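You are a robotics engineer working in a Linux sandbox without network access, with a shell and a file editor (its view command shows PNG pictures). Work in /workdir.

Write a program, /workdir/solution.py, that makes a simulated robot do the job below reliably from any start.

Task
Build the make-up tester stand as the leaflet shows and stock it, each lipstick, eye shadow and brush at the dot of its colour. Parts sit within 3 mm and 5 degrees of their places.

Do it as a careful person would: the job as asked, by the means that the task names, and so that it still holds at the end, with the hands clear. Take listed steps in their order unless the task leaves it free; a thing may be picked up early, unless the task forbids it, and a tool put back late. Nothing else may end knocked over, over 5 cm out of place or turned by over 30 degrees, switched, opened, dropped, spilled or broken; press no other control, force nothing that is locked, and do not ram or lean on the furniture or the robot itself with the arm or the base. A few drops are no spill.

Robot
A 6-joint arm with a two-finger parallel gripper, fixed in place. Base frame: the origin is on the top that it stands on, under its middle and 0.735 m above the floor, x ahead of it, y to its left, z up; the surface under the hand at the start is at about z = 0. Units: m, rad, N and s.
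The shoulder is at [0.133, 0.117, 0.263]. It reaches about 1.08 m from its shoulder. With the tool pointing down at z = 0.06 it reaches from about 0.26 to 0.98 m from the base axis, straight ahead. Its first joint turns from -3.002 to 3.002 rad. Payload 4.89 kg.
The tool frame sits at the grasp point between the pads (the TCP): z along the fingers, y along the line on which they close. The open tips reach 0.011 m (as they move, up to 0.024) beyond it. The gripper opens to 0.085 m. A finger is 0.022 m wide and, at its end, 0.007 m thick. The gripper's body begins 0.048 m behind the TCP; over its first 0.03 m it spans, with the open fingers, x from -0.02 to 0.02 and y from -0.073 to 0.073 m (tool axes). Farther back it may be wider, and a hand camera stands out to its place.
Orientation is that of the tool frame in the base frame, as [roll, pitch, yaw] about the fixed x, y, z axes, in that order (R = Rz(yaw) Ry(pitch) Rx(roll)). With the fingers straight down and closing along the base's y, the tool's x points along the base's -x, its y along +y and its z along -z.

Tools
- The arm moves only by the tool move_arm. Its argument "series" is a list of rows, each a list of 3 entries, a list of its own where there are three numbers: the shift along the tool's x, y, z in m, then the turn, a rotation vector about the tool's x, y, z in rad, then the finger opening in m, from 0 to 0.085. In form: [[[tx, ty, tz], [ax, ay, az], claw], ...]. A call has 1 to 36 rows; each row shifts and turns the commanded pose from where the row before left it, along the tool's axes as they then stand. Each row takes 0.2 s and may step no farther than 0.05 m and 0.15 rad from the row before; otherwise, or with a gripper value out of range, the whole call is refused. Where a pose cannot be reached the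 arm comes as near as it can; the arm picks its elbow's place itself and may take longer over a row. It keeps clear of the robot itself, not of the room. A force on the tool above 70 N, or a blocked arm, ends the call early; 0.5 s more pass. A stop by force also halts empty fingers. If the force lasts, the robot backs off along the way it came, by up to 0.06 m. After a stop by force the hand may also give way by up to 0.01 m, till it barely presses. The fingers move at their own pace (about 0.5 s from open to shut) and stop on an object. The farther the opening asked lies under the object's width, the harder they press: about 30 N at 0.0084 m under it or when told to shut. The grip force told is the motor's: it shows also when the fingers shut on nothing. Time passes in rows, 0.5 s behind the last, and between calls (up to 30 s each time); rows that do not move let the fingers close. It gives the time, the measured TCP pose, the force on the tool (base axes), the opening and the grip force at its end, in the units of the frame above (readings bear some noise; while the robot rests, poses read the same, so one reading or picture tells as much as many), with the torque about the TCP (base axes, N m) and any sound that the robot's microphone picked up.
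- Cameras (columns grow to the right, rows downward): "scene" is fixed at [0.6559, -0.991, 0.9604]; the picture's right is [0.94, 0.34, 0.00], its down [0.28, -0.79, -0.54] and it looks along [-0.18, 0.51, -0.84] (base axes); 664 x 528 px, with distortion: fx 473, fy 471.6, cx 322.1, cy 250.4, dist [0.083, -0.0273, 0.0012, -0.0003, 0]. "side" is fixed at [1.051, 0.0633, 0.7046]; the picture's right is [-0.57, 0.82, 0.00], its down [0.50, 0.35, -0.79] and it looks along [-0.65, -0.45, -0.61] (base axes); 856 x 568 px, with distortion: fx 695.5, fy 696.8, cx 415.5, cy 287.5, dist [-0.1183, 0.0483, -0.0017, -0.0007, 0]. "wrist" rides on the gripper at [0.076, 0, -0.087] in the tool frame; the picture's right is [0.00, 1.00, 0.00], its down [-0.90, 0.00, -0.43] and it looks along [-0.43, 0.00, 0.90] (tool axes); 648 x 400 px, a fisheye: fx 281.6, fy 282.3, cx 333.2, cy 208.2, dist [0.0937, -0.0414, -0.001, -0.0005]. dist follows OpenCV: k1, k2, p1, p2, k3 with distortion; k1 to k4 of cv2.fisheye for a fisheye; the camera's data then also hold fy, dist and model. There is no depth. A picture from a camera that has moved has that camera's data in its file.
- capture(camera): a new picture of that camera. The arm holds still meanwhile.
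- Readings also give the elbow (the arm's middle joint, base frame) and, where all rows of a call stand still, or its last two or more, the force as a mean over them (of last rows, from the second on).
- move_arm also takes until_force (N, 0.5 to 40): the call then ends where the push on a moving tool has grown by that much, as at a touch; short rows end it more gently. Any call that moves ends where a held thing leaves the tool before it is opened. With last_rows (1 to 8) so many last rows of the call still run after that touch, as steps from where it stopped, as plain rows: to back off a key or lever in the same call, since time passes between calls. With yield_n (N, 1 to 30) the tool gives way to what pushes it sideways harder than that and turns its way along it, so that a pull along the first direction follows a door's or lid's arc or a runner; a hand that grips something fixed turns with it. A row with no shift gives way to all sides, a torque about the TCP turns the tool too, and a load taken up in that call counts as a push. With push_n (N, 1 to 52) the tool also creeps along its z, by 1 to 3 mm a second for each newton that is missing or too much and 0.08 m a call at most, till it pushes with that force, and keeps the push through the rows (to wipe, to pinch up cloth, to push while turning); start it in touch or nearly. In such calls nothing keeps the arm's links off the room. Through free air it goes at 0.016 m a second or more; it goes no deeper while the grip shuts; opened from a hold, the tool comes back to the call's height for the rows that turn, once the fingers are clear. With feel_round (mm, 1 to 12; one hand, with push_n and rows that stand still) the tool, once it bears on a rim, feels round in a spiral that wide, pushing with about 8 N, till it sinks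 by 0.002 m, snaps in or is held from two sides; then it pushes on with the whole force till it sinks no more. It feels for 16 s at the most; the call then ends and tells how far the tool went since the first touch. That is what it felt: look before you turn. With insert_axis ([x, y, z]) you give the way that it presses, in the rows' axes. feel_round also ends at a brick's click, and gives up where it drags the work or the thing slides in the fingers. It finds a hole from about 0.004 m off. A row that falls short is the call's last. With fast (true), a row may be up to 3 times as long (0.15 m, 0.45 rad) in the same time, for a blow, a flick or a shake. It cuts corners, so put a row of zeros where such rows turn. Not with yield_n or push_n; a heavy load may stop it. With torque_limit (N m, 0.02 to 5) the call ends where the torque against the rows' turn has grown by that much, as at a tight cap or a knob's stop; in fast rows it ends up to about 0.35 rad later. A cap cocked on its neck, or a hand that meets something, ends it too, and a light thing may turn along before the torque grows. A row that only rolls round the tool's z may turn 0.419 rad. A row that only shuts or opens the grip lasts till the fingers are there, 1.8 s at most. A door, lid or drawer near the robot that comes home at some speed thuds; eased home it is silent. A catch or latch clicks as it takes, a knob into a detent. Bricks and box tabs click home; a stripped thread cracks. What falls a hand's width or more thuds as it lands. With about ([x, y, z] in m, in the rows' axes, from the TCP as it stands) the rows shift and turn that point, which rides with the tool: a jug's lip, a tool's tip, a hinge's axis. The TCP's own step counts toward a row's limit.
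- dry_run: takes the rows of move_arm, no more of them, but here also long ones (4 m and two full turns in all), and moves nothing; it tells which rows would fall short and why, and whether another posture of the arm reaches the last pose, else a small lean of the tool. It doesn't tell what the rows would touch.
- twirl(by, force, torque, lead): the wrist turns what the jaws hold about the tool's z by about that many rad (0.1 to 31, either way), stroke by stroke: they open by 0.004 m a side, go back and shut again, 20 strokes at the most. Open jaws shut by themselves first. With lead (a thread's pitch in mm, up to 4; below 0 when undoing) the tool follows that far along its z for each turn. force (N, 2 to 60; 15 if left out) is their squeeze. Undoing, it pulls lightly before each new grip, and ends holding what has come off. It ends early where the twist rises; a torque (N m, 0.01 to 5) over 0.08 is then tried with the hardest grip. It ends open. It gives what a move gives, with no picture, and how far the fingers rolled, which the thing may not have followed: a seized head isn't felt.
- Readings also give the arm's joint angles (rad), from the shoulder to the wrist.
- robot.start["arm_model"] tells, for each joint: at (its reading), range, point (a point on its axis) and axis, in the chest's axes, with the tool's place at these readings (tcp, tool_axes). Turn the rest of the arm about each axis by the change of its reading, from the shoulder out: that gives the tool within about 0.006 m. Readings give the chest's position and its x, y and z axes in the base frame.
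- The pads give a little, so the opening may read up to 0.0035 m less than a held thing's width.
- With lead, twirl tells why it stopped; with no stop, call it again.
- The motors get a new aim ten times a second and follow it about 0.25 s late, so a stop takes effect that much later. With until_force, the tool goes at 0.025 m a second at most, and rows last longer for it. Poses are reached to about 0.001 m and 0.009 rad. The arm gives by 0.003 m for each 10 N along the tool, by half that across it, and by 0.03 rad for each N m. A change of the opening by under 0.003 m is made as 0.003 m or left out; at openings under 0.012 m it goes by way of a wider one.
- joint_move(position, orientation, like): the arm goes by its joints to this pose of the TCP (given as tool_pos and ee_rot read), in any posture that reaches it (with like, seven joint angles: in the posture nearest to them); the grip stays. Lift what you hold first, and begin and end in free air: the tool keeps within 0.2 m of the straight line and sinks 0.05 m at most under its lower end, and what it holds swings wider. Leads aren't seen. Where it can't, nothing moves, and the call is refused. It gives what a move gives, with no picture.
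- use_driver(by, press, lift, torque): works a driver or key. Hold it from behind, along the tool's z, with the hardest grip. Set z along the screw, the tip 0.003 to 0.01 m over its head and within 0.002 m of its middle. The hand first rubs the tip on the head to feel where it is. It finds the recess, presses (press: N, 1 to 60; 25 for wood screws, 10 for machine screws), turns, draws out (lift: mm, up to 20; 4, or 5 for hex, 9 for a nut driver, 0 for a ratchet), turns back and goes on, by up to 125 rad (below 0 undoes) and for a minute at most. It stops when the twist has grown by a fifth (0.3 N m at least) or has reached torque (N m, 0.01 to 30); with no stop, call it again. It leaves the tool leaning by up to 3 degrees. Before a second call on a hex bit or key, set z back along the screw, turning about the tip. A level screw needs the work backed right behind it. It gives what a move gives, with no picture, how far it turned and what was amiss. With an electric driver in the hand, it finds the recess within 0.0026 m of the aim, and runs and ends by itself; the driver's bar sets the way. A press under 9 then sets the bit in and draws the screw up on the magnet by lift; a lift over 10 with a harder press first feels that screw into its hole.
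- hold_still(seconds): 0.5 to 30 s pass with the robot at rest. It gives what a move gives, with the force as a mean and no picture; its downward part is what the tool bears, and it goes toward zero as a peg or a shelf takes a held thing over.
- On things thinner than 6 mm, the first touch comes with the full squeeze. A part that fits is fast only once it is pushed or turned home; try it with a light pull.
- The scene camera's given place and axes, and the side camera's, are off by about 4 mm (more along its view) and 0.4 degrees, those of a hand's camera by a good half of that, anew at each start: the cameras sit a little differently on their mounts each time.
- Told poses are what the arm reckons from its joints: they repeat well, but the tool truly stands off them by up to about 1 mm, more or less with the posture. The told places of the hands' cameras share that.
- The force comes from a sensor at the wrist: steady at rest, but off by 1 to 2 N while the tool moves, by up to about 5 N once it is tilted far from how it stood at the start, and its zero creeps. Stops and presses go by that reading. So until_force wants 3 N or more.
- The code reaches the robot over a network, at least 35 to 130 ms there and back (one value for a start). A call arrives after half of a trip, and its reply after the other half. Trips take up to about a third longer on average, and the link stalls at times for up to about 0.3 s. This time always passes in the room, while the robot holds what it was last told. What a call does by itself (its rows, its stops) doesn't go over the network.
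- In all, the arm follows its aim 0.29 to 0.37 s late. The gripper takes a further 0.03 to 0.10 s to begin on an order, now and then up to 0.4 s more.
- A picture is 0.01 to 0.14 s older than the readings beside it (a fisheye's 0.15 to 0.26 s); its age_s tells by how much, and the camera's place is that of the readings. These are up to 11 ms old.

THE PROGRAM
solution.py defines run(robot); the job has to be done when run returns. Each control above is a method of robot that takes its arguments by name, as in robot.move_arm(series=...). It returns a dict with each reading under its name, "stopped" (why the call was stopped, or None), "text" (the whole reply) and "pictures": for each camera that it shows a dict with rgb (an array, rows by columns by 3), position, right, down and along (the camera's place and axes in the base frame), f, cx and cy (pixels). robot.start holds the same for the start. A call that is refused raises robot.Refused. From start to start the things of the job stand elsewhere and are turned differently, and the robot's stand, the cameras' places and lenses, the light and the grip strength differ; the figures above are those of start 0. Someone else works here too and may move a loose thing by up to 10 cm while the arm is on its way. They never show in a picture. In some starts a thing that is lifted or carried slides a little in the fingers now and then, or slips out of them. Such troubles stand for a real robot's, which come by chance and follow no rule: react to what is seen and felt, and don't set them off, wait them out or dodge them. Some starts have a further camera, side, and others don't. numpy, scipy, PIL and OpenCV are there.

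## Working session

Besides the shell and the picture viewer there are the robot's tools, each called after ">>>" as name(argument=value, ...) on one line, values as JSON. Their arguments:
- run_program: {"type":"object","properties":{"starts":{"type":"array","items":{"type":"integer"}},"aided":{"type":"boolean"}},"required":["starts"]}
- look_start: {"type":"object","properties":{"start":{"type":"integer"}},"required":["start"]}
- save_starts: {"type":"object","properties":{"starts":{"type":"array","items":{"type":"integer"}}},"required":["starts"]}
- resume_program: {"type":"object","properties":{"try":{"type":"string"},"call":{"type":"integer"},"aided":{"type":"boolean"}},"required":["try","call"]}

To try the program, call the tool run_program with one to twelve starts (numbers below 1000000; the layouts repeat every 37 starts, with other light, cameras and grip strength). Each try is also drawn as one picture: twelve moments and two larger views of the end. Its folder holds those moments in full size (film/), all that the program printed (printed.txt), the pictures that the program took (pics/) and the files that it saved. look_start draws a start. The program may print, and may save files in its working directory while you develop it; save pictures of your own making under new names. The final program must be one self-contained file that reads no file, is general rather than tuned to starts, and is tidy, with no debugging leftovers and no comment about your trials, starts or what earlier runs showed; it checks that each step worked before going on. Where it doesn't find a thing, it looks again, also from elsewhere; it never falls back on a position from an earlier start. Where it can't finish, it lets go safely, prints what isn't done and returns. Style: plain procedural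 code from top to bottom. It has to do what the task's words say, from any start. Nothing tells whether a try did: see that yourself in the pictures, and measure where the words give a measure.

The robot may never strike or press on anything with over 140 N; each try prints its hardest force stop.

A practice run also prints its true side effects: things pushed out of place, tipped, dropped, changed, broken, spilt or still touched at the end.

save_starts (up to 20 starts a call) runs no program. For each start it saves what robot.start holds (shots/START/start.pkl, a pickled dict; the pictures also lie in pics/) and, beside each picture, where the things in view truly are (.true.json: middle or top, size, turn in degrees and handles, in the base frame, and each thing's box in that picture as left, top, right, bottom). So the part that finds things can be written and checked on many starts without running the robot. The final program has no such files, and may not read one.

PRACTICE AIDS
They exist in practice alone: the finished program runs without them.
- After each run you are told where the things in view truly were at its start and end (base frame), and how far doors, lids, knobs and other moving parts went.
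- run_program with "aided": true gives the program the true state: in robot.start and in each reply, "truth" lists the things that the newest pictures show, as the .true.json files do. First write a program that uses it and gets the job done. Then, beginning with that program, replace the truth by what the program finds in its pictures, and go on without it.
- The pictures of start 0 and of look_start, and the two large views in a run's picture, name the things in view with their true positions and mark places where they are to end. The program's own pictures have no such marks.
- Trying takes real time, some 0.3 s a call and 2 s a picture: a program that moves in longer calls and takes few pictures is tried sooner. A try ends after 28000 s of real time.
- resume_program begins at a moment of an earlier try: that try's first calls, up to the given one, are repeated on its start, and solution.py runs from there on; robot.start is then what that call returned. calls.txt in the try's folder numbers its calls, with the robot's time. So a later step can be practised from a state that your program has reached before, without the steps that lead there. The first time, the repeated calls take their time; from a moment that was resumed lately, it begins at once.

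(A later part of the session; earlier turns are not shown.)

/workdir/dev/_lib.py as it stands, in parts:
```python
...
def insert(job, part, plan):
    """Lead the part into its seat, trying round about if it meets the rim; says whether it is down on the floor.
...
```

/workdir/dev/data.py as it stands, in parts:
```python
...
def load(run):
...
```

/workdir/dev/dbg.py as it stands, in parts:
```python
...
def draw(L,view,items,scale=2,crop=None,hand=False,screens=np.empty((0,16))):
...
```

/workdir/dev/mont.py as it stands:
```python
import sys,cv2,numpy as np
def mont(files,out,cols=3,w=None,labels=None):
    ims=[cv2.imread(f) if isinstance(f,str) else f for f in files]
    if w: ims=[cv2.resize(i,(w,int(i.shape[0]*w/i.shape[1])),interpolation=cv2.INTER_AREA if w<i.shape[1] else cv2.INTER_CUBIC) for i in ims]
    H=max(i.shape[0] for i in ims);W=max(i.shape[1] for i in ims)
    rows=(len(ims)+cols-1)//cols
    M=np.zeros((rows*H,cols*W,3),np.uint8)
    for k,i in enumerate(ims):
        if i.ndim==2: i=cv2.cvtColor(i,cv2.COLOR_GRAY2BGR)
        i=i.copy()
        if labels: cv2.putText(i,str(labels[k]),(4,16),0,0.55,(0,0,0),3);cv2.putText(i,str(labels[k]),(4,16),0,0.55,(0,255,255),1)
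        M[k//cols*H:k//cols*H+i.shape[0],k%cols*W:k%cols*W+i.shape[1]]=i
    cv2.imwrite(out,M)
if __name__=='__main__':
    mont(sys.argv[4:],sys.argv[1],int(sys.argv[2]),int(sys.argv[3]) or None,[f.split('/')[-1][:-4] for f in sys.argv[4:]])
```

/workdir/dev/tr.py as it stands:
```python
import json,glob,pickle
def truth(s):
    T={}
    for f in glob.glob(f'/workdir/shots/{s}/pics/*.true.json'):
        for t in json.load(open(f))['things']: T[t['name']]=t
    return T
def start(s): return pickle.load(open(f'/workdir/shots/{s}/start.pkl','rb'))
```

```bash
cd /workdir; cat src/j_work.py
```

```text
# ------------------------------------------------------------------ taking a part

def seat_of(job, part):
    """Where a part belongs, given how the things that are to hold it stand."""
    pose = job.base.pose @ part.seat
    if part.kind == "lipstick":
        holes = carried(job.riser.pose, np.outer(RISER_HOLES, X * MM))
        pose[:2, 3] = holes[length(holes - pose[:3, 3]).argmin(), :2]
    if part.kind in ("mirror", "header"):
        left, right = (carried(post.pose, Z * 0.13) for post in job.posts)
        pose = upright(*(left + right)[:2] / 2, pose[2, 3], np.arctan2(right[1] - left[1], right[0] - left[0]))
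    return pose


def depth_of(part):
    return GRIPS[part.kind][4] * MM


def side_view(job, pose, point):
    """A picture of a point with the hand turned as at a pose, but from another side than from there; or None."""
    ahead = length(point - carried(pose, job.camera[:3, 3]))
    places = [pose @ pose_of((x * (ahead + back), y * (ahead + back), -back)) for back in (0.03, 0.06, 0.09, 0.13)
              for x, y in ((-0.3, 0.4), (-0.3, -0.4), (0, 0.5), (0, -0.5), (-0.5, 0))]
    free = room(places, job.gap, obstacles(job), load_blocks(job))
    for place in [place for place, gap in zip(places, free) if gap > 0.012 and within_easy_reach(place)][:4]:
        if travel(job, place):
            return snapshot(job)
    return view_from_above(job, point, 0.26)


def plan_detour(job, part):
    """A plan to set a part down where one has been taken from, so that it can go from there to its seat; or None.

    It is turned on the table; a bar that lies on its side is stood on its end.
    """
    pose, world, plans = part.pose, obstacles(job, [part])[1:], []
    rest = part.rests[2] if part.kind in BARS and not is_upright(pose) else pose
    rest = shifted(rest, -middle_of(part, rest) * (1, 1, 0) - Z * bottom_of(placed(rest, part.shape.blocks)))
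    yaws = np.arange(0, 6.28, np.pi / 6 if part.period or not is_upright(pose) else 7)
    targets = np.reshape([upright(*place[:2], 0.004, yaw) @ rest for place in job.vacated for yaw in yaws], (-1, 4, 4))
    free = clearance(placed(targets, part.shape.blocks), world, 0.06)
    for target in targets[np.argsort(-free, kind="stable")][:min(48, (free > 0.02).sum())]:
        plan = plan_carry(job, part, target, 0)
        part.pose = target
        onward = plan and plan_carry(job, part, seat_of(job, part), depth_of(part))
        part.pose = pose
        if onward:
            plans.append((plan.cost + onward.cost, plan))
            if plans[-1][0] < 1.5 + 0.3 * len(plans):
                break
    return min(plans, key=lambda pair: pair[0])[1] if plans else None


def choose_plan(job, part):
    """The plan to carry a part to its seat, or else to a better place to take it from; or None."""
    plan = plan_carry(job, part, seat_of(job, part), depth_of(part))
    if plan is not None:
        plan.direct = True
    elif part.kind not in HOLDERS or not is_upright(part.pose):
        plan = plan_detour(job, part)
        note("detour", plan is not None)
    return plan


def come_near(job, part):
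    """Bring the open hand to just before a part and measure the part from there. Returns the plan, or None."""
    views = []
    for _ in range(4):
        plan, expected = choose_plan(job, part), middle_of(part)
        if plan is None:
            note("no plan")
            part.pose = None
            return None
        start = backed(part.pose @ plan.tool, stand_off(part, np.eye(4), plan.tool))
        job.gap = plan.opening if views else max(plan.opening, 0.05)
        if views and not travel(job, start):
            note("no way")
            part.failed_grips.append(plan.grip)
            return None
        views = views[:1] + [snapshot(job) if views else side_view(job, start, expected)]
        if views[-1] is None or not confirm(job, views[-1:], part) or len(views) > 1 and not confirm(job, views, part):
            part.pose = None
            return None
        check_neighbours(job, views[-1:], part)
        if len(views) > 1 and length(middle_of(part) - expected) < 0.004:
            note("plan", part.name, plan.cost, np.degrees(angle_between(plan.tool[:3, 2], -Z)), plan.tool[:3, 3] * 1000, plan.opening, "at", part.pose[:3, 3] * 1000, part.pose[:2, 2])
            return plan
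    return None


def hold_after_closing(job, part, plan):
    """How a part sits in the fingers once they have turned it flat to the pads and centred it."""
    hold = inverse(job.hand) @ part.pose
    normal = hold[:3, :3] @ (np.round(plan.tool[:3, 1]) if part.period else plan.tool[:3, 1])
    hold = pose_of(axes=turn(np.cross(normal, Y))) @ hold
    return shifted(hold, -Y * carried(hold, part.shape.blocks[0, :3])[1])


def take(job, part, plan):
    """Close in on a part, grip it and lift it clear; says whether it is in the hand."""
    grip, start = part.pose @ plan.tool, job.hand
    move(job, [backed(grip, stand_off(part, np.eye(4), plan.tool))])
    unloaded = job.reading["wrist_force"][2]
    stop = move(job, [backed(grip, 0.004)], until_force=5) or move(job, [grip], until_force=5)
    if not stop:
        move(job, gap=plan.width - SQUEEZE, rest=4)
    note("grip", stop, (inverse(grip) @ job.hand)[:3, 3] * 1000, job.reading["finger_gap"], job.reading["grasp_force"], job.reading["wrist_force"])
    if not stop and holds(job) and -0.0045 < job.reading["finger_gap"] - plan.width < 0.0025:
        job.load, job.hold, grip = part, hold_after_closing(job, part, plan), job.hand
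        way_out = (grip @ job.hold)[:3, 2] if is_upright(part.pose) else Z
        move(job, [shifted(grip, way_out * GRIPS[part.kind][3] * MM)], step=0.008, rest=3)
        note("lifted", job.reading["finger_gap"], job.reading["wrist_force"][2] - unloaded)
        if holds(job) and unloaded - job.reading["wrist_force"][2] < 3.2:
            job.vacated += [middle_of(part)] * (part.kind not in HOLDERS)
            return True
        if holds(job):
            move(job, [grip], until_force=10)
        else:
            start = shifted(job.hand, Z * 0.01)
        job.load = None
    move(job, gap=max(plan.opening, job.reading["finger_gap"] + 0.006 * holds(job)), rest=3)
    move(job, [start], step=0.015)
    part.pose, part.lost = None, True
    part.failed_grips.append(plan.grip)
    return False


# ------------------------------------------------------------------ setting a part in its place

# Where to try again, in millimetres: along the pads, where the hold is least certain, and across them.
SEARCH = [(0, 0)] * 3 + [(2, 0), (-2, 0), (0, 1.5), (0, -1.5), (4, 0), (-4, 0), *product((2.5, -2.5), (2, -2))]


def level_axes(hand):
    """Along the pads on the level, across them, and up."""
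    return np.array([unit(np.cross(hand[:3, 1], Z)), hand[:3, 1], Z]).T


def measure_hold(job, view, hold, doubt):
    """Measure how the part sits in the fingers, near the expected hold.

    It is taken to have turned between the pads if that fits better by more than the doubt.
    """
    part, axes = job.load, level_axes(job.hand)
    job.hold, view.load = hold, NOTHING
    if part.kind != "mirror":
        kept, turned = (fit_shape([view], part.shape, job.hand @ hold, [0.001, 0.001, 1e-4, 0.004, swing, 0.004],
                                  reaches, axes=axes, pivot=inverse(hold)[:3, 3])
                        for swing, reaches in ((0.004, (6, 4, 3, 2, 2)), (0.08, (24, 16, 10, 6, 4, 3, 2, 2))))
        note("hold", *[np.r_[(f.pose - job.hand @ hold)[:3, 3] @ axes * 1000, np.degrees(turn_of(f.pose[:3, :3] @ (job.hand @ hold)[:3, :3].T) @ axes), f.share, f.support].round(2) for f in (kept, turned)])
        job.hold = inverse(job.hand) @ (turned if turned.share > kept.share + doubt else kept).pose
    view.load = placed(job.hand, load_blocks(job))


def measure_hosts(job, views, part):
    """Measure the base and whatever else is to hold a part; says whether the base is where it was."""
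    hosts = [job.base] + {"lipstick": [job.riser], "mirror": job.posts, "header": job.posts}.get(part.kind, [])
    for host in hosts:
        lean, shift = (0.02, 0.0005) if host.kind == "post" else (1e-4, 0.003)
        freedom = [shift, shift, 1e-4, lean, lean, 0.015]
        fit = fit_shape(views, host.shape, host.pose, freedom, (8, 5, 3, 2, 2), screens_for(job, host))
        note("host", host.name, (fit.pose - host.pose)[:3, 3] * 1000, np.degrees(turn_of(fit.pose[:3, :3] @ host.pose[:3, :3].T)), fit.share, fit.support)
        if fit.share > 0.35:
            settle(job, host, fit.pose)
        elif host is job.base and (fit.share > 0 or part.kind != "lipstick"):
            return False
    return True


def find_base(job):
    """Find the base again, together with what is built on it."""
    stand, place = make_stand(job.base, [part for part in job.parts if part.done]), job.base.pose[:3, 3]
    for distance in (0.36, 0.45):
        if stand.pose is None:
            find_things(job, views_of(job, place, distance), [stand], place, 0.25)
    if stand.pose is None:
        find_from_afar(job, stand)
    settle(job, job.base, stand.pose)


def held_over(job, seat, height):
    """The hand's pose at which the part in it is this high over a seat."""
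    return shifted(seat, Z * height) @ inverse(job.hold)


def height_over(job, seat):
    return (job.hand @ job.hold)[2, 3] - seat[2, 3]


def carry_over(job, seat, height):
    """Carry the part to over a place, if there is room high enough for it to have slid down in the fingers."""
    goals = (held_over(job, seat, height + spare) for spare in (0.032, 0.022, 0.012))
    return any(within_easy_reach(goal) and travel(job, goal) for goal in goals)


def aim(job, part, plan, hold):
    """Carry the part over its seat and measure both from there; returns the seat, or None."""
    for _ in range(3):
        seat, views = seat_of(job, part) @ plan.spin, []
        for side in (-1, 1) if part.kind in ("mirror", "header") else ():
            if travel(job, held_over(job, seat, depth_of(part) + 0.014) @ pose_of((-0.09, side * 0.045, -0.05))):
                views.append(snapshot(job))
        if not carry_over(job, seat, depth_of(part)):
            return None
        view = snapshot(job)
        measure_hold(job, view, hold, 0.09)
        if measure_hosts(job, views + [view], part):
            return seat_of(job, part) @ plan.spin
        find_base(job)
    return None


def lower(job, seat, force, least=-0.008):
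    """Lower the part towards a seat until it bears; returns how far it is still above the seat."""
    move(job, [held_over(job, seat, least)], until_force=force)
    note("touch", force, bool(job.reading["stopped"]), (inverse(seat) @ job.hand @ job.hold)[:3, 3] * 1000, job.reading["wrist_force"], job.reading["ft_torque"])
    return height_over(job, seat)


def lead_in(job, seat, depth):
    """Lower the part into a seat, with a firmer push once it is past the rim; returns how far it is still above it."""
    if not move(job, [held_over(job, seat, depth + 0.008)], until_force=4):
        move(job, [held_over(job, seat, depth + 0.004)], until_force=4)
    left = height_over(job, seat) if job.reading["stopped"] else lower(job, seat, 4)
    if 0.0015 < left < depth - 0.0012:
        left = lower(job, shifted(job.hand @ job.hold, -Z * left), 12)
    return left


def feel_slide(job, seat, depth):
    """Set the part on the rim beside its seat and lift it again; returns how far it has slid down in the fingers."""
    sides = [shifted(seat, job.hand[:3, 1] * (way, way, 0)) for way in (0.0055, -0.0055)]
    free = room([held_over(job, side, depth) for side in sides], job.reading["finger_gap"], obstacles(job))
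    move(job, [held_over(job, sides[free.argmax()], height_over(job, seat))])
    slide = lower(job, sides[free.argmax()], 4, depth - 0.002) - depth + 0.0005
    move(job, [shifted(job.hand, Z * 0.012)], step=0.008, rest=4)
    note("slide", slide * 1000)
    return slide


def insert(job, part, plan):
    """Lead the part into its seat, trying round about if it meets the rim; says whether it is down on the floor.

    The mirror goes in so deep that a slide in the fingers cannot be mistaken for a touch on the rim.
    """
    depth, hold, deep = depth_of(part), job.hold, part.kind == "mirror"
    seat = aim(job, part, plan, hold)
    for attempt, (along, across) in enumerate(SEARCH):
        if seat is None or not holds(job):
            return False
        left = lead_in(job, shifted(seat, level_axes(job.hand) @ (along, across, 0) * MM), depth)
        if not holds(job) or -0.005 < left < (0.04 if deep else min(depth - 0.0025, 0.004)):
            return holds(job)
        rise = max(0.006, np.clip(left, 0, 0.035) + depth + 0.005 - left)
        move(job, [shifted(job.hand, Z * rise)], step=0.008, rest=4)
        slide = left - depth if deep or not holds(job) else feel_slide(job, seat, depth)
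        hold = shifted(hold, -slide * job.hand[2, :3]) if slide > 0.003 else hold
        view = snapshot(job)
        measure_hold(job, view, hold, np.inf if attempt else 0.03)
        seat = seat_of(job, part) @ plan.spin if measure_hosts(job, [view], part) else aim(job, part, plan, hold)
    return False


def let_go(job, opening):
    """Open the fingers a little and draw them back from the part."""
    part = job.load
    settle(job, part, job.hand @ job.hold)
    away = stand_off(part, part.pose, job.hand)
    move(job, gap=opening, rest=4)
    job.load = None
    move(job, [backed(job.hand, away)], step=0.012)


def note_drop(job):
    """The part has left the fingers: it is to be looked for under the hand."""
    part, job.load = job.load, None
    part.last, part.pose, part.lost = job.hand @ job.hold, None, True
    note("DROP", part.name, part.last[:3, 3])
    move(job, [shifted(job.hand, Z * 0.02)])


def set_down(job, place, opening):
    """Set the part in the hand down at a place, or else where it is."""
    depth = GRIPS[job.load.kind][3] * MM - 0.01
    if not carry_over(job, place, depth):
        place = shifted(job.hand @ job.hold, -Z * lowest(job, job.hand))
    if holds(job):
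        lead_in(job, place, depth)
        let_go(job, opening)
    else:
        note_drop(job)


# ------------------------------------------------------------------ checking a step

def fit_in_seat(job, views, part, pose):
    """Fit a part that is near a pose in its seat. A brush's glossy handle mirrors the base, so it is left out."""
    screens = np.vstack([screens_for(job, part)] + [placed(pose, [rod(12, (0, 76))])] * (part.kind == "brush"))
    freedom = [0.001, 0.001, 0.002, 0.01, 0.01, 0.01 if part.period else 1e-4]
    fit = fit_shape(views, part.shape, pose, freedom, (4, 3, 2, 2), screens)
    fit.proof = colour_proof(views, part, fit.pose, screens)
    fit.score = (fit.share + 0.25 * fit.proof) * (fit.support > 0.08)
    return fit


def sits(job, views, part):
    """Whether the pictures show a part down in its seat; if so, that is noted."""
    seat = seat_of(job, part)
    fit = fit_in_seat(job, views, part, seat)
    off, tilt = middle_of(part, fit.pose) - middle_of(part, seat), apart(seat, fit.pose)[1]
    note("sits?", part.name, off * 1000, np.degrees(tilt), fit.proof, fit.share, fit.support)
    part.seen = fit.score > 0.5 and np.abs(off).max() < 0.0025 and tilt < 0.06
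    if part.seen:
        settle(job, part, seat)
    return part.seen


def leans(job, views, part):
    """Whether the pictures show a brush leaning on the rim of its hole; if so, its pose is noted."""
    poses = [seat_of(job, part) @ pose_of(axes=turn(way * 0.07)) for way in circle(10)]
    fit = max((fit_in_seat(job, views, part, pose) for pose in poses), key=lambda fit: fit.score)
    note("leans?", part.name, fit.pose[:3, 2], fit.score)
    if fit.score > 0.55:
        settle(job, part, fit.pose)
    return fit.score > 0.55


def check_seat(job, part, views):
    """Look whether a part that was felt to be home sits in its seat; if it clearly is elsewhere, it is not done."""
    for distance in (None, 0.22, 0.28):
        views = views_of(job, middle_of(part), distance) if distance else views
        if not measure_hosts(job, views, part):
            find_base(job)
        if sits(job, views, part):
            return True
    seat, part.done, part.lost = seat_of(job, part), False, True
    if not (part.kind == "brush" and leans(job, views, part)):
        if not confirm(job, views, part):
            part.pose = None
            look_over(job, seat[:3, 3])
        if part.pose is not None and measure(job, views_of(job, middle_of(part), 0.24), part, part.pose).share < 0.6:
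            part.pose = None
    if part.pose is None or length(middle_of(part) - middle_of(part, seat)) < 0.0025 and is_upright(part.pose):
        note("unseen", part.name, part.pose is None)
        part.done = True
        settle(job, part, seat)
    return part.done


def put_in(job, part):
    """Find a part, take it, set it in its seat and look at it there; it is tried again if any of this fails."""
    for _ in range(6):
        if part.pose is None:
            survey(job, [part])
            if part.pose is not None and part.kind in BARS and part.lost:
                find_right_side(job, part)
        if part.done or part.pose is None:
            return
        plan = come_near(job, part)
        if plan is None or not take(job, part, plan):
            continue
        if plan.direct and insert(job, part, plan):
            part.done = True
            let_go(job, plan.release)
            views = [snapshot(job), side_view(job, job.hand, middle_of(part))]
            check_seat(job, part, [view for view in views if view is not None])
        elif not holds(job):
            note_drop(job)
            seat = seat_of(job, part)
            if length((part.last - seat)[:2, 3]) < 0.015:
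                part.done = sits(job, views_of(job, middle_of(part, seat), 0.24), part)
        elif plan.direct:
            part.failed_grips.append(plan.grip)
            set_down(job, part.last, plan.opening)
        else:
            set_down(job, plan.target @ plan.spin, plan.release)
```

```bash
cd /workdir; cat src/k_leaflet.py src/y_start.py src/z_run.py; cat dev/hooks.py dev/exp4.py dev/data.py dev/ev.sh dev/ls.py dev/show.py dev/fin.py
```

```text
# ------------------------------------------------------------------ the leaflet

def in_shoulders_way(job, pose, margin=0.025):
    sweep = arm_blocks([(swing, 0, 1, 1, 1, 0) for swing in np.arange(-2.4, 1.1, 0.1)])[:, :2]
    return clearance(sweep, placed(pose, job.leaflet.shape.blocks)).min() < margin


def look_at_leaflet(job):
    """Measure the leaflet with the hand camera; returns the views."""
    leaflet = job.leaflet
    for _ in range(3):
        views, last, leaflet.pose = views_of(job, carried(leaflet.pose, (0.1, 0, 0.12)), 0.4), leaflet.pose, None
        find_things(job, views, [leaflet], middle_of(leaflet, last), 0.3)
        if leaflet.pose is not None:
            return views
        find_from_afar(job, leaflet)
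    return []


def slide_leaflet(job, choose_target):
    """Take the leaflet by its upper edge and move it, just off the table, to the pose that a function picks."""
    leaflet = job.leaflet
    for _ in range(4):
        views = look_at_leaflet(job)
        target = choose_target(job, views)
        if target is None or apart(target, leaflet.pose)[0] < 0.012:
            return
        plan = plan_carry(job, leaflet, target, 0)
        if plan is None:
            return
        grip, goal = leaflet.pose @ plan.tool, target @ plan.tool
        away, opening = stand_off(leaflet, leaflet.pose, grip), 0.03
        job.gap = opening
        if not travel(job, backed(grip, away)):
            leaflet.failed_grips.append(plan.grip)
            continue
        if not move(job, [grip], until_force=5):
            move(job, gap=0, rest=4)
            note("leaflet gap", job.reading["finger_gap"], job.reading["wrist_force"])
            if job.reading["finger_gap"] > 0.0004:
                goal = shifted(job.hand, goal[:3, 3] - grip[:3, 3])
                move(job, [shifted(job.hand, Z * 0.006), shifted(goal, Z * 0.006)], step=0.012)
                note("carried", job.reading["stopped"], job.reading["wrist_force"], job.reading["finger_gap"])
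                move(job, [shifted(job.hand, -Z * 0.006)], step=0.003, until_force=4)
                leaflet.pose = job.hand @ inverse(plan.tool)
        move(job, gap=opening, rest=3)
        move(job, [backed(job.hand, away)], step=0.02)


def place_aside(job, views):
    """The nearest free pose along the table at which the leaflet is out of the shoulder's sweep."""
    leaflet, pose = job.leaflet, job.leaflet.pose
    if not in_shoulders_way(job, pose, 0.018):
        return None
    along = pose[:3, 0] * np.sign(pose[:3, 0] @ (pose[:3, 3] - SHOULDER))
    back = unit(pose[:3, 1] * (1, 1, 0))
    small = [part for part in job.parts if part.kind in ("lipstick", "shadow") and part.pose is None]
    find_things(job, views[:1], small, pose[:3, 3] + 0.3 * along, 0.15)
    world, choices = np.vstack([ROBOT_STAND, blocks_of(standing(job, [leaflet]))]), []
    for slant in (0.45, 0.8, 1.2, 0.2):
        way = [shifted(pose, (along + slant * back) * d) for d in np.arange(0.02, 0.26, 0.01)]
        last = next((i for i, station in enumerate(way) if not in_shoulders_way(job, station)), len(way) - 1)
        free = clearance(placed(way[:last + 1], leaflet.shape.blocks), world, 0.025)
        choices.append((4 * min(free.min(), 0.008) + free[-1], way[last]))
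    for part in small:
        part.pose = None
    return max(choices, key=lambda choice: choice[0])[1]


def place_back(job, _):
    """The free pose that is nearest to where the leaflet stood."""
    back = unit(job.leaflet_home[:3, 1] * (1, 1, 0))
    choices = [shifted(job.leaflet_home, back * d) for d in (0.012, 0.02, 0.03, 0.04)]
    free = clearance(placed(choices, job.leaflet.shape.blocks), blocks_of(standing(job, [job.leaflet])), 0.005)
    return choices[free.argmax()]


# ------------------------------------------------------------------ the job

def start_job(robot):
    job = SimpleNamespace(robot=robot, gap=OPEN, mount=np.eye(4), load=None, hold=None,
                          leaflet=make_leaflet(), base=make_base(), parts=make_parts(),
                          table=None, leaflet_home=None, vacated=[])
    job.riser, job.posts = job.parts[0], [part for part in job.parts if part.kind == "post"]
    job.things = [job.leaflet, job.base] + job.parts
    note_reading(job, robot.start)
    job.camera = inverse(job.hand) @ make_view(robot.start["pictures"]["wrist"]).told
    return job


def prepare(job):
    """Find the large things, make room for the arm, measure the camera and find the parts."""
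    find_from_afar(job, job.leaflet)
    job.table = upright(*job.leaflet.pose[:2, 3], 0, yaw_of(job.leaflet.pose))
    find_from_afar(job, job.base)
    if in_shoulders_way(job, job.leaflet.pose):
        job.leaflet_home = job.leaflet.pose
        slide_leaflet(job, place_aside)
        note("leaflet", job.leaflet_home[:3, 3], job.leaflet.pose[:3, 3])
    calibrate(job)
    survey(job, job.parts)


def order_cost(job, parts):
    """How awkward the grips are if some parts are put in in this order."""
    poses, total = [part.pose for part in parts], 0
    for part in [part for part in parts if part.pose is not None]:
        plan = plan_carry(job, part, seat_of(job, part), depth_of(part))
        total += 100 if plan is None else plan.cost ** 2
        part.pose = seat_of(job, part)
    for part, pose in zip(parts, poses):
        part.pose = pose
    return total


def best_order(job, parts):
    """The order of the parts of one step in which they are least in each other's way."""
    return min(permutations(parts), key=lambda order: order_cost(job, order)) if 1 < len(parts) < 4 else parts


def build(job):
    """Do the leaflet's steps in their order, then look over the whole stand and mend what is amiss."""
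    for _ in range(3):
        for _, step in groupby(job.parts, lambda part: part.kind):
            parts = list(step)
            for _ in range(2):
                for part in best_order(job, [part for part in parts if not part.done]):
                    note("=====", part.name)
                    put_in(job, part)
            if not all(part.done for part in parts):
                raise RuntimeError("a step of the leaflet could not be finished")
        note("===== inspection")
        views = views_of(job, carried(job.base.pose, Z * 0.05), 0.33, 3)
        measure_hosts(job, views, job.riser)
        uppermost = [part for part in job.parts if part.kind not in ("riser", "post", "mirror")]
        if all([sits(job, views, part) or check_seat(job, part, views) for part in uppermost]):
            return


def tidy_up(job):
    """Set down what is still in the hand, return the leaflet and lift the hand clear."""
    if job.load is not None:
        set_down(job, job.load.last, job.reading["finger_gap"] + 0.012)
    if job.leaflet_home is not None:
        slide_leaflet(job, place_back)
    clear = raised(job.hand, max(0, 0.22 - lowest(job, job.hand)))
    if clear is not None:
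        travel(job, clear)


def run(robot):
    job = start_job(robot)
    for steps in ((prepare, build), (tidy_up,)):
        try:
            for step in steps:
                step(job)
        except (RuntimeError, robot.Refused) as trouble:
            print("Stopped:", trouble)
    left = [part.name for part in job.parts if not part.done]
    unseen = [part.name for part in job.parts if part.done and not part.seen]
    print("Not done: " + ", ".join(left) if left else "The stand is built and stocked.")
    if unseen:
        print("Felt to be home, but not seen there: " + ", ".join(unseen))


import pickle, time as _time
LOG = []
def _r(x):
    if isinstance(x, np.ndarray): return np.round(x, 4).tolist()
    if isinstance(x, (float, np.floating)): return round(float(x), 4)
    return x
JOB = [None]
NOTES = open('notes.txt', 'w')
def note(*a):
    print(f"{JOB[0].reading['t']:6.1f}" if JOB[0] else '', *[_r(x) for x in a], file=NOTES, flush=True)
_snapshot, _start_job, _move = snapshot, start_job, move
def snapshot(job):
    v = _snapshot(job); import sys
    LOG.append(dict(tag=sys._getframe(1).f_code.co_name + '<' + sys._getframe(2).f_code.co_name, hand=job.hand, gap=job.reading["finger_gap"], place=v.told[:3, 3], held=v.load, drift=TRUTH[1] and np.round(np.array(apart(job.hand, hand_pose(TRUTH[1]))) * (1000, 57.3), 2), t=job.reading['t'], load=job.load and job.load.name, hold=job.hold,
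                    poses={t.name: t.pose for t in job.things}, done=[t.name for t in job.parts if t.done], holders={t.name: t.holder for t in job.parts}))
    v.number = len(LOG) - 1; LOG[-1]['truth'] = T = TRUTH[0]
    if T and job.load is not None:
        t = [x for x in (T.values() if isinstance(T, dict) else T) if isinstance(x, dict) and x.get('name') in (job.load.name, 'lipstick ' + job.load.name)] or ([T[n] for n in (job.load.name, 'lipstick ' + job.load.name) if n in T] if isinstance(T, dict) else [])
        if t: note('TRUE-hold', (np.array(t[0]['centre']) - carried(job.hand @ job.hold, (job.load.points.min(0) + job.load.points.max(0)) / 2)) * 1000 @ np.array([unit(np.cross(job.hand[:3, 1], Z)), job.hand[:3, 1], Z]).T, {k: v for k, v in t[0].items() if k in ('tilt', 'lean', 'up', 'tilt_deg')})
    return v
TRUTH = [None, None]
class Spy:
    def __init__(s, r): s.r = r
    def __getattr__(s, k): return getattr(s.r, k)
    def capture(s, **k):
        x = s.r.capture(**k); TRUTH[0] = x.get('truth'); TRUTH[1] = x if 'tool_pos' in x else None; return x
def start_job(robot):
    robot = Spy(robot)
    JOB[0] = _start_job(robot); return JOB[0]
def move(job, poses=(), *a, **k):
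    stop = _move(job, poses, *a, **k)
    if stop and 'until_force' not in k and 'push_n' not in k: note('STOPPED', stop)
    elif len(poses) and not stop and 'push_n' not in k and apart(job.hand, poses[-1])[0] > 0.003: note('SHORT', apart(job.hand, poses[-1]), job.reading['joint angles'], job.reading['text'][:200].replace('\n', ' '))
    return stop
def save():
    job = JOB[0]
    pickle.dump(dict(log=LOG, mount=job.mount, poses={t.name: t.pose for t in job.things}), open('log.pkl', 'wb'))

_run = run
def run(robot):
    try: _run(robot)
    finally: save()
from dbg import *
import time,re
L=lib(); globals().update({k:v for k,v in L.items() if not k.startswith('__')})
def nt(*a): print(*[np.round(x,3) if isinstance(x,(np.ndarray,float,np.floating)) else x for x in a])
L['note']=lambda *a:None
from fake import Fake
S8=[0,1,7,12,4,3,9,24,33,5,15]
def load(run):
    s=int(run.split('start')[1]); D=pickle.load(open(f'/workdir/runs/{run}/log.pkl','rb'))
    P=sorted(glob.glob(f'/workdir/runs/{run}/pics/*_wrist.png'))[1:]
    job=start_job(Fake(s%37,L)); job.mount=D['mount']
    job.leaflet.pose=D['poses']['leaflet']; job.base.pose=D['poses']['base']
    assert len(P)==len(D['log']),(len(P),len(D['log']))
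    class Lazy(dict):
        def __missing__(s,i):
            e=D['log'][i]; p=picture(P[i]); p['position']=e.get('place',p['position']); ld=[t for t in job.things if t.name==e['load']]; s[i]=make_view(p,job.mount,placed(e['hand'],hand_blocks(e['gap'])[:-3]),e.get('held',placed(e['hand']@e['hold'],ld[0].shape.blocks) if ld else NOTHING)); s[i].file=P[i]; return s[i]
    return job,D,Lazy()
def visits(run):
    job,D,V=load(run)
    N=[l for l in open(f'/workdir/runs/{run}/notes.txt') if ' visit ' in l]
    ts=[float(l.split()[0]) for l in N]+[1e9]; pl=[np.array(eval(l.split('visit')[1])) for l in N]
    return job,[(p,[V[i] for i,e in enumerate(D['log']) if a<e['t']<=b+0.05 and e['t']>a+0.1]) for p,a,b in zip(pl,ts,ts[1:])]
def tpose(T,name):
    n={'riser':'lipstick riser'}.get(name,name)
    if n not in T: return None
    t=T[n]; m=t.get('middle') or t.get('centre'); return np.array(m),t
if __name__=='__main__': print(list(truth(0).values())[1])
#!/bin/bash
cd /workdir; for r in runs/$1*; do echo "$r $(grep -E "DROP|STOPPED|SHORT|slide|detour|no plan|no way|unseen|leans|neighbour|visit" $r/notes.txt | awk '{if($2=="visit"){v++}else if($2=="STOPPED"&&/held thing/){}else{printf "| %s %s %s %s ",$1,$2,$3,($2=="STOPPED"?$(NF-17) $(NF-16):"")}}END{print "visits",v}' | cut -c1-420)"; done
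import pickle,sys
D=pickle.load(open(f'/workdir/runs/{sys.argv[1]}/log.pkl','rb'))
print('; '.join(f"{i} {e['t']:.0f} {e['tag'].split('<')[0][:6]}" for i,e in enumerate(D['log']) if float(sys.argv[2])<=e['t']<=float(sys.argv[3])))
from data import *
# usage: show.py run name idx... : overlays of a thing at its logged (next) pose
run,name=sys.argv[1:3]; job,D,V=load(run); t=[x for x in job.things if x.name==name][0]
ims=[]; sc=float(os.environ.get('SC',1.4)); W=int(os.environ.get('W',560)); N=int(os.environ.get('N',3))
for a in sys.argv[3:]:
    i=int(a); e0=D['log'][i]; e=D['log'][min(i+1,len(D['log'])-1)]; pose=e0['hand']@(e if e['load']==name else e0)['hold'] if e0['load']==name else e['poses'][name]
    if pose is None: pose=e0['poses'][name]
    ims.append(draw(L,V[i],[(t.shape,pose)] if pose is not None else [(job.base.shape,e0['poses']['base'])],sc,(W,min(W,int(400*sc)))))
cv2.imwrite('/workdir/v/a.png',np.vstack([np.hstack(ims[i:i+N]+[ims[0]*0]*(N-len(ims[i:i+N]))) for i in range(0,len(ims),N)]))
# montage of the last inspection pictures of runs; prints worst seat readings
import sys,glob,pickle,re,numpy as np,cv2
sys.path.insert(0,'/workdir/dev')
from mont import mont
from dbg import picture,lib
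L=lib(); ims=[];lab=[]
for r in sorted(sum((glob.glob('/workdir/runs/'+a+'*') for a in sys.argv[1:]),[])):
    P=sorted(glob.glob(r+'/pics/*_wrist.png'))[1:]
    N=open(r+'/notes.txt').read().split('===== inspection')
    D=pickle.load(open(r+'/log.pkl','rb')); t0=float(N[-2].split()[-1]) if len(N)>1 else 0
    ii=[i for i,e in enumerate(D['log']) if e['t']>t0+.1][:3]
    for i in ii[:1]+ii[2:]:
        v=L['make_view'](picture(P[i])); c=L['project'](v,L['carried'](D['poses']['base'],np.array([0,0.02,.07])))
        im=cv2.copyMakeBorder(cv2.imread(P[i]),200,200,200,200,0); x,y=np.int32(c)+200
        ims.append(im[y-135:y+135,x-160:x+160]); lab.append(r.split('/')[-1])
    last={}
    for l in open(r+'/notes.txt'):
        m=re.search(r'sits\? ([a-z ]+) \[(.*?)\] (\S+) (\S+) (\S+) (\S+)',l)
        if m: last[m[1]]=(np.abs(eval('['+m[2]+']')).max(),float(m[3]),float(m[5]))
    print(r.split('/')[-1],len(last),[(k,round(float(a),1),round(b,1),round(c,2)) for k,(a,b,c) in last.items() if a>1.5 or b>1.8 or c<.45])
mont(ims,'/workdir/v/a.png',4,480,lab)
```

```bash
cd /workdir; grep -n "riser" runs/020_start81/notes.txt | head -30 | cut -c1-220; sed -n '/===== riser/,/===== pink/p' runs/020_start81/notes.txt | cut -c1-240 | head -60; cat dev/dbg.py | head -60
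```

```text
30:  46.9 sight riser [0.4498, -0.7444, 0.0185] 1.0 0.7035 0.8313 0.8915 0.8915
31:  46.9 sight riser [0.4496, -0.7115, 0.0187] 1.0 0.5813 0.6972 0.7283 0.7283
32:  46.9 sight riser [0.4498, -0.7774, 0.0187] 1.0 0.5706 0.6851 0.7262 0.7262
33:  46.9 sight riser [0.4494, -0.6786, 0.0189] 1.0 0.4665 0.5637 0.5937 0.5937
141:  68.7 ===== riser
142:  78.2 confirm riser [0.4218, 0.8106, -0.0009] 0.9117 0.9007 0.6944
143:  82.8 confirm riser [2.6133, -2.6636, -0.0013] 0.7342 0.6615 0.6051
144:  82.8 confirm riser [-2.9124, 2.4963, -0.615] 0.8096 0.5056 0.4273
145:  82.8 plan riser 0.0706 0.0 [0.0, 0.0, 31.7098] 0.044 at [449.9157, -743.7677, 3.902] [0.0009, -0.0004]
153: 110.9 sits? riser [-0.2177, -0.7733, 2.4726] 1.6503 0.7484 0.7515 0.5898
163: 140.9 host riser [-0.6738, -1.1923, 0.0024] [0.0, -0.0, 0.3367] 0.7141 0.4677
169: 153.6 host riser [-0.1456, 0.1779, 0.0111] [0.0, 0.0, 0.1077] 0.7316 0.3284
175: 165.4 host riser [0.0003, -0.0078, 0.0082] [0.0, 0.0, -0.0191] 0.7889 0.3564
181: 177.2 host riser [-0.0133, -0.0189, 0.0087] [0.0, 0.0, 0.0206] 0.7493 0.3387
187: 189.1 host riser [0.1066, -0.0044, 0.0033] [0.0, 0.0, -0.0301] 0.7898 0.359
190: 201.7 host riser [0.2951, -0.1951, 0.0139] [-0.0, -0.0, -0.17] 0.6712 0.3142
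193: 209.7 host riser [-0.0002, 0.6121, 0.0247] [-0.0, 0.0, 0.3732] 0.674 0.4188
204: 235.9 host riser [-0.214, -1.2613, 0.0033] [0.0, 0.0, -0.0723] 0.8434 0.4299
207: 248.8 host riser [-0.2011, -0.3716, 0.0242] [0.0, 0.0, -0.326] 0.6473 0.2716
218: 273.8 host riser [-0.078, -0.3879, 0.0092] [0.0, 0.0, 0.342] 0.7669 0.4072
221: 286.5 host riser [0.0208, -0.8892, 0.0266] [0.0, 0.0, -0.2911] 0.6178 0.2783
232: 311.6 host riser [0.5682, 0.0387, 0.0121] [0.0, 0.0, -0.0975] 0.813 0.3876
238: 323.3 host riser [0.1539, -0.7283, 0.0086] [0.0, -0.0, -0.2947] 0.5988 0.26
241: 335.5 host riser [-0.3662, 0.7061, 0.0223] [0.0, -0.0, 0.1115] 0.5552 0.2924
252: 361.2 host riser [-0.2649, -0.6048, 0.007] [0.0, 0.0, -0.2529] 0.7308 0.2695
258: 372.8 host riser [0.9152, -1.8499, 0.0046] [0.0, 0.0, 0.2094] 0.5581 0.1702
261: 385.1 host riser [-0.703, 1.1125, 0.0153] [0.0, -0.0, 0.056] 0.5375 0.2506
272: 411.7 host riser [0.3136, 1.7345, 0.0061] [0.0, -0.0, -0.105] 0.8738 0.3488
278: 423.5 host riser [0.3345, -0.7183, 0.0036] [0.0, -0.0, -0.2534] 0.9275 0.2876
284: 434.6 host riser [0.1079, 1.065, 0.0079] [0.0, -0.0, -0.128] 0.8242 0.2907
  68.7 ===== riser
  78.2 confirm riser [0.4218, 0.8106, -0.0009] 0.9117 0.9007 0.6944
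  82.8 confirm riser [2.6133, -2.6636, -0.0013] 0.7342 0.6615 0.6051
  82.8 confirm riser [-2.9124, 2.4963, -0.615] 0.8096 0.5056 0.4273
  82.8 plan riser 0.0706 0.0 [0.0, 0.0, 31.7098] 0.044 at [449.9157, -743.7677, 3.902] [0.0009, -0.0004]
  89.6 grip None [-0.018, -0.0444, 0.0118] 0.03 20.6 [-0.4, -0.1, 0.8]
  91.3 lifted 0.03 -1.7
  97.4 hold [2.39, 0.06, 0.02, 0.01, -0.03, -0.24, 0.8, 0.52] [2.5, 0.08, 0.01, 0.01, -0.19, -0.2, 0.79, 0.51]
  97.4 host base [-0.0845, 0.0074, 0.0052] [0.0, -0.0, 0.0154] 1.0 0.3438
 102.4 touch 4 True [-0.9601, -0.0593, 2.3187] [-0.4, 0.5, 1.3] [-0.08, -0.04, 0.0]
 103.5 touch 12 True [0.1084, 0.1004, 2.1185] [-0.2, -0.2, 0.3] [-0.19, -0.09, 0.02]
 110.9 host base [0.2376, -0.2432, 0.0465] [-0.0001, -0.0001, -0.0732] 1.0 0.5312
 110.9 sits? riser [-0.2177, -0.7733, 2.4726] 1.6503 0.7484 0.7515 0.5898
 110.9 ===== beige lipstick
 117.0 confirm beige lipstick [-0.1469, 0.7419, -0.0] 0.7464 0.7362 0.7362
 120.9 confirm beige lipstick [0.1061, -0.7965, 0.0] 0.8192 0.5476 0.5476
 120.9 confirm beige lipstick [0.3457, 0.2322, -1.2333] 0.7722 0.6597 0.6597
 120.9 plan beige lipstick 0.3259 0.0 [0.0, 0.0, 43.3934] 0.032 at [339.9806, -139.9733, 3.6388] [0.0002, 0.0004]
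 129.2 grip None [-0.0499, 0.2669, -0.0679] 0.0178 17.7 [-0.5, -0.1, 1.7]
 131.1 lifted 0.0178 -0.2
 140.9 hold [0.41, 0.02, 0.01, 0.05, 0.01, 0.0, 0.62, 0.44] [-1.99, 0.02, 0.04, -0.01, 2.55, 0.02, 0.57, 0.41]
 140.9 host base [0.1818, 0.2239, 0.0129] [-0.0001, 0.0, 0.0265] 1.0 0.4479
 140.9 host riser [-0.6738, -1.1923, 0.0024] [0.0, -0.0, 0.3367] 0.7141 0.4677
 146.7 touch 4 False [-0.1144, -0.449, -8.2543] [-0.4, 0.1, 0.0] [-0.01, -0.07, 0.0]
 151.7 touch 4 False [-0.5819, -0.0004, 12.7475] [-0.6, -0.1, 0.1] [0.03, -0.09, -0.01]
 153.6 slide -1.2525
 153.6 hold [0.18, -0.11, 0.01, 0.02, 0.05, 0.0, 0.59, 0.42] [-0.05, -0.11, 0.01, 0.02, 0.37, 0.0, 0.58, 0.42]
 153.6 host base [-0.3317, 0.0195, 0.0026] [-0.0, 0.0, 0.0038] 1.0 0.4297
 153.6 host riser [-0.1456, 0.1779, 0.0111] [0.0, 0.0, 0.1077] 0.7316 0.3284
 158.5 touch 4 False [-0.1326, -0.2636, -8.0524] [-0.4, -0.2, 0.2] [0.04, -0.06, 0.01]
 163.5 touch 4 False [-0.4052, 0.2892, 12.8476] [-0.5, 0.3, 0.2] [-0.05, -0.07, 0.0]
 165.4 slide -1.1524
 165.4 hold [0.37, -0.03, 0.01, 0.02, 0.04, -0.0, 0.59, 0.42] [0.08, 0.03, 0.01, 0.04, 0.43, -0.0, 0.6, 0.42]
 165.4 host base [0.3239, -0.0052, 0.0033] [-0.0, 0.0, 0.0101] 1.0 0.4297
 165.4 host riser [0.0003, -0.0078, 0.0082] [0.0, 0.0, -0.0191] 0.7889 0.3564
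 170.3 touch 4 False [0.2265, 0.1017, -7.1541] [-0.4, 0.4, 0.3] [-0.04, -0.06, 0.01]
 175.3 touch 4 False [0.2248, 0.3506, 12.3488] [-0.7, -0.1, -0.1] [0.03, -0.11, 0.0]
 177.2 slide -1.6512
 177.2 hold [0.22, -0.14, 0.01, 0.02, 0.05, -0.0, 0.6, 0.43] [-0.06, -0.04, 0.01, 0.03, 0.46, -0.0, 0.57, 0.41]
 177.2 host base [-0.2991, -0.0683, 0.0103] [-0.0001, 0.0, -0.0037] 1.0 0.4271
 177.2 host riser [-0.0133, -0.0189, 0.0087] [0.0, 0.0, 0.0206] 0.7493 0.3387
 182.2 touch 4 False [0.0036, -0.3804, -8.1547] [-0.7, -0.4, -0.2] [0.06, -0.1, 0.01]
 187.2 touch 4 False [-0.1658, -0.666, 12.7471] [0.0, -0.3, 0.3] [0.06, 0.01, 0.01]
 189.1 slide -1.2529
 189.1 hold [0.27, -0.0, 0.01, 0.01, 0.05, -0.0, 0.62, 0.43] [-0.02, 0.0, 0.01, 0.0, 0.45, -0.0, 0.61, 0.43]
 189.1 host base [0.1335, -0.0561, -0.0157] [0.0001, 0.0, -0.0245] 1.0 0.4297
 189.1 host riser [0.1066, -0.0044, 0.0033] [0.0, 0.0, -0.0301] 0.7898 0.359
 193.9 touch 4 True [0.0849, 0.1243, -4.7529] [0.2, -0.2, 1.4] [0.08, -0.01, 0.0]
 201.7 host base [0.1801, -0.1469, 0.022] [-0.0001, -0.0, -0.0316] 1.0 0.4141
 201.7 host riser [0.2951, -0.1951, 0.0139] [-0.0, -0.0, -0.17] 0.6712 0.3142
 201.7 sits? beige lipstick [0.2568, 0.7807, 0.9233] 0.1889 0.4214 0.2404 0.1978
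 209.7 host base [-0.3657, 0.0133, 0.027] [-0.0001, -0.0, 0.0354] 1.0 0.5768
 209.7 host riser [-0.0002, 0.6121, 0.0247] [-0.0, 0.0, 0.3732] 0.674 0.4188
 209.7 sits? beige lipstick [-0.2815, 0.4591, 0.4161] 0.2335 0.8598 0.5767 0.4924
 209.7 ===== pink lipstick
import json, glob, os, sys, pickle
import numpy as np, cv2
sys.path.insert(0,'/workdir/dev')
from mont import mont
from tr import truth, start
def lib(*parts):
    src=''.join(open(f).read() for f in sorted(glob.glob('/workdir/src/*.py')) if not parts or os.path.basename(f)[0] in parts)
    g={'__name__':'lib'}; exec(compile(src,'/workdir/dev/_lib.py','exec'),g); open('/workdir/dev/_lib.py','w').write(src); return g
def draw(L,view,items,scale=2,crop=None,hand=False,screens=np.empty((0,16))):
    im=cv2.resize(np.clip(view.image[...,::-1],0,255).astype(np.uint8),None,fx=scale,fy=scale,interpolation=cv2.INTER_CUBIC)
    allp=[]
    for shape,pose in items:
        m=L['match_edges'](view,shape,pose,screens,2); e=L['edge_errors'](m,pose)
        px=L['project'](view,L['carried'](pose,m.places)); allp.append(px)
        for p,ee,w in zip(px,e,m.weights):
            cv2.circle(im,tuple(np.round(((p+.5)*scale-.5)*8).astype(int)),8,(0,255,0) if abs(ee)<0.8 and w>0.3 else (0,0,255),-1,cv2.LINE_AA,3)
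    if hand:
        pts=L['block_points'](view.hand,0.003)
        for p in L['project'](view,pts):
            if p[0]>0: im[min(max(int(p[1]*scale),0),im.shape[0]-1),min(int(p[0]*scale),im.shape[1]-1)]=(255,255,0)
    if crop:
        P=np.vstack(allp); c=(P.min(0)+P.max(0))/2 if len(P) else view.middle
        w,h=crop; x=int(np.clip(c[0]*scale-w/2,0,im.shape[1]-w)); y=int(np.clip(c[1]*scale-h/2,0,im.shape[0]-h)); im=im[y:y+h,x:x+w]
    return im
def pics(run):
    return sorted(glob.glob(f'/workdir/runs/{run}/pics/*_wrist.png'))[1:]
def picture(f):
    p=json.load(open(f[:-4]+'.json')); p['rgb']=cv2.imread(f)[...,::-1].copy(); return p
```

```bash
cd /workdir; for r in runs/01[5-9]_* runs/020_*; do echo -n "$r: "; sed -n '/===== header/,/===== .*brush/p' $r/notes.txt | grep -E "confirm header" | awk '{printf "%s%s ", $4,$5}' | sed 's/\.\([0-9]\)[0-9]*/.\1/g'; echo " touches $(sed -n '/===== header/,/===== .*brush/p' $r/notes.txt | grep -c touch)"; done
```

```text
runs/015_start39:  touches 0
runs/016_start39: [0.9,3.4, [-1.2,-5.7, [0.1,1.0, [0.0,-0.0, [0.0,-0.0,  touches 1
runs/016_start42: [1.1,2.6, [-0.4,-0.0, [0.4,0.0,  touches 1
runs/016_start53:  touches 0
runs/016_start55:  touches 0
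runs/016_start56:  touches 0
runs/016_start57:  touches 0
runs/017_start53: [0.0,0.0, [0.9,-5.7, [-1.1,5.8,  touches 1
runs/017_start55: [-0.5,-0.5, [0.7,0.8, [-0.0,0.3,  touches 1
runs/017_start56: [-0.8,2.5, [-0.2,-0.4, [-0.0,-0.0,  touches 1
runs/017_start57: [1.2,1.3, [-0.6,-1.2, [-0.2,0.1,  touches 1
runs/017_start58: [5.9,8.1, [-7.1,-7.1, [-0.6,-0.6, [0.7,1.1, [0.2,0.0,  touches 1
runs/017_start59: [0.0,0.8, [-0.0,-1.0, [0.0,-0.1,  touches 1
runs/018_start60: [-1.6,0.7, [0.0,-0.2, [0.0,0.0,  touches 1
runs/018_start61:  touches 0
runs/018_start62: [-0.0,-0.1, [-0.2,1.2, [0.2,0.9, [0.5,0.4, [-0.7,-0.2, [0.4,-0.1, [0.1,0.7, [-0.2,0.8, [0.5,0.9,  touches 2
runs/018_start63: [-0.2,0.9, [-0.2,0.0, [0.0,0.3,  touches 1
runs/018_start64: [3.2,4.6, [-0.4,-3.0, [-7.9,-11.5, [-6.7,-9.5, [-5.6,-7.9, [-5.5,-7.6, [-0.6,-1.0, [0.9,1.5, [-0.7,-0.9, [0.0,0.0,  touches 2
runs/018_start65: [-1.2,0.7, [0.2,0.4, [0.0,-0.0,  touches 1
runs/018_start66: [-1.7,-0.3, [2.0,0.9, [-0.3,-0.1,  touches 1
runs/018_start67: [2.3,1.6, [-1.7,-2.1, [1.4,2.0,  touches 1
runs/018_start68: [2.4,1.4, [-0.0,0.1, [0.0,0.0,  touches 1
runs/018_start69: [0.6,0.1, [0.0,-5.3, [-0.0,5.4, [-0.3,-0.9, [-0.0,-7.7, [0.4,7.5, [3.8,-6.0, [0.6,-1.3, [-3.0,7.4, [1.6,0.0, [-1.5,-0.1,  touches 3
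runs/018_start70: [1.5,1.4, [-1.8,-1.4, [0.1,-0.0,  touches 1
runs/018_start71:  touches 0
runs/019_start61: [-0.0,1.0, [0.0,0.1, [0.0,0.0,  touches 1
runs/019_start64: [0.3,3.7, [-1.0,-3.5, [0.8,1.5,  touches 2
runs/019_start71: [-1.0,1.2, [-0.7,0.2, [0.2,0.2,  touches 1
runs/020_start72: [-0.2,-0.0, [-0.2,10.0, [0.0,-0.6, [-0.0,0.8, [0.0,0.0,  touches 15
runs/020_start73: [2.3,3.0, [-2.0,-2.9, [-0.1,0.0,  touches 1
runs/020_start74:  touches 0
runs/020_start75: [-0.6,0.3, [0.0,-0.4, [-0.0,0.4,  touches 1
runs/020_start76: [0.0,0.8, [0.2,3.9, [-0.4,-4.0,  touches 1
runs/020_start77: [-1.6,-0.5, [0.5,0.8, [-0.0,0.1,  touches 1
runs/020_start78: [-1.0,-1.1, [-0.0,5.0, [0.1,-0.9, [-0.1,1.4, [0.0,0.0,  touches 15
runs/020_start79: [1.4,1.2, [-1.0,0.4, [0.1,-0.0,  touches 1
runs/020_start80: [-0.3,2.0, [-0.4,-0.6, [-0.0,-0.0,  touches 2
runs/020_start81: [-0.0,-0.7, [0.1,0.0, [0.0,0.1,  touches 1
runs/020_start82: [-0.8,-0.9, [0.1,0.0, [0.0,-0.2,  touches 1
runs/020_start83: [-0.1,-0.0, [0.5,-0.0, [-0.3,0.1,  touches 1
```

```bash
cd /workdir/dev; for r in 020_start72 020_start78 018_start69 018_start64; do t=$(grep "===== header" ../runs/$r/notes.txt | head -1 | awk '{print $1}'); t1=$(grep "plan header" ../runs/$r/notes.txt | head -1| awk '{print $1}'); echo $r $t $t1; python3 ls.py $r $t $t1; sed -n '/===== header/,/grip /p' ../runs/$r/notes.txt | cut -c1-200|head -14; done
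```

```text
020_start72 642.4 657.1
89 642 side_v; 90 650 side_v; 91 655 come_n; 92 657 come_n
 642.4 ===== header
 650.4 confirm header [-0.2883, -0.0248, -0.0002] 0.6997 0.9765 0.4854
 654.7 confirm header [-0.2779, 10.0516, -0.0] 0.8247 0.9405 0.7453
 654.7 confirm header [0.0441, -0.6573, -0.5945] 0.723 0.9471 0.5812
 657.1 confirm header [-0.0807, 0.8052, 0.0002] 0.7767 0.9432 0.783
 657.1 confirm header [0.004, 0.0996, 0.0314] 0.715 0.9366 0.585
 657.1 plan header 0.7807 0.0 [-20.0, 0.0, 29.1861] 0.037 at [396.0125, -804.6137, 4.5602] [-0.0009, 0.0011]
 663.9 grip None [0.3375, 0.1288, -0.531] 0.0227 26.1 [0.4, -0.4, 0.4]
020_start78 634.9 647.7
86 635 side_v; 87 642 side_v; 88 645 come_n; 89 648 come_n
 634.9 ===== header
 642.3 confirm header [-1.0929, -1.1506, -0.0002] 0.787 1.0 0.4211
 645.3 confirm header [-0.0619, 5.0465, -0.0004] 0.8563 0.9535 0.7736
 645.3 confirm header [0.1054, -0.9461, -0.8196] 0.8296 0.9752 0.5668
 647.7 confirm header [-0.1581, 1.4122, -0.0001] 0.8518 0.9745 0.809
 647.7 confirm header [0.0025, 0.0493, 0.0265] 0.8177 0.9737 0.5659
 647.7 plan header 0.7993 0.0 [-20.0, 0.0, 29.1861] 0.037 at [415.5679, -811.3978, 4.3789] [-0.0006, 0.0008]
 655.0 grip None [-0.4985, -0.2615, -0.5181] 0.0228 34.6 [-0.1, 0.3, 0.1]
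018_start69 650.1 661.3
93 650 side_v; 94 658 side_v; 95 661 come_n
 650.1 ===== header
 658.0 confirm header [0.6223, 0.183, -0.0003] 0.6296 0.8654 0.5263
 661.3 confirm header [0.0558, -5.3829, -0.0003] 0.8442 0.9654 0.7468
 661.3 confirm header [-0.0555, 5.409, -0.1025] 0.7427 0.9185 0.6101
 661.3 plan header 1.0628 0.0 [-40.0, 0.0, 29.1861] 0.037 at [384.5968, -767.8886, 5.0928] [-0.001, 0.0001]
 668.4 grip None [-0.5127, -0.5461, 0.4843] 0.0231 18.3 [0.1, -0.4, 0.9]
018_start64 804.7 828.4
123 805 view_f; 124 811 side_v; 125 815 come_n; 126 818 come_n; 127 820 come_n; 128 824 side_v; 129 828 come_n
 804.7 ===== header
 811.1 confirm header [3.2989, 4.6674, 0.0002] 0.5317 0.3984 0.3461
 815.4 confirm header [-0.4676, -3.0587, 0.0001] 0.8922 0.27 0.1849
 815.4 confirm header [-7.9638, -11.5832, 3.2679] 0.667 0.5975 0.4976
 817.9 confirm header [-6.7415, -9.5477, 0.0003] 0.7205 0.5455 0.411
 817.9 confirm header [-5.6408, -7.9734, 0.2197] 0.634 0.7153 0.5664
 820.3 confirm header [-5.5802, -7.6945, 0.0003] 0.668 0.8881 0.6535
 820.3 confirm header [-0.6596, -1.0896, 0.0902] 0.6228 0.9337 0.7012
 824.4 confirm header [0.9381, 1.505, 0.0001] 0.5404 0.8822 0.7171
 828.4 confirm header [-0.7226, -0.9643, 0.0001] 0.6722 0.6999 0.6999
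 828.4 confirm header [0.0414, 0.0182, 0.0158] 0.6192 0.7742 0.6936
 828.4 plan header 0.3146 15.0 [-23.9305, 0.0, 28.6686] 0.037 at [382.5919, -184.5044, 6.3495] [-0.0, -0.0029]
 835.8 grip None [-0.1167, 0.1982, 0.1987] 0.0233 17.0 [-0.3, 0.9, 1.0]
1044.5 ===== header
```

```bash
cd /workdir/dev; cat > /tmp/s1.py <<'E'
import sys; sys.path.insert(0,'/workdir/dev')
from data import *
ims=[]
for run,ii in (('020_start72',(90,91)),('020_start78',(87,88)),('018_start69',(94,95))):
    job,D,V=load(run); t=[x for x in job.things if x.name=='header'][0]
    for i in ii:
        ims.append(draw(L,V[i],[(t.shape,D['log'][ii[0]]['poses']['header'])],1.2))
cv2.imwrite('/workdir/v/a.png',np.vstack([np.hstack(ims[i:i+2]) for i in range(0,6,2)]))
E
python3 /tmp/s1.py
```

```text
(no output)
```

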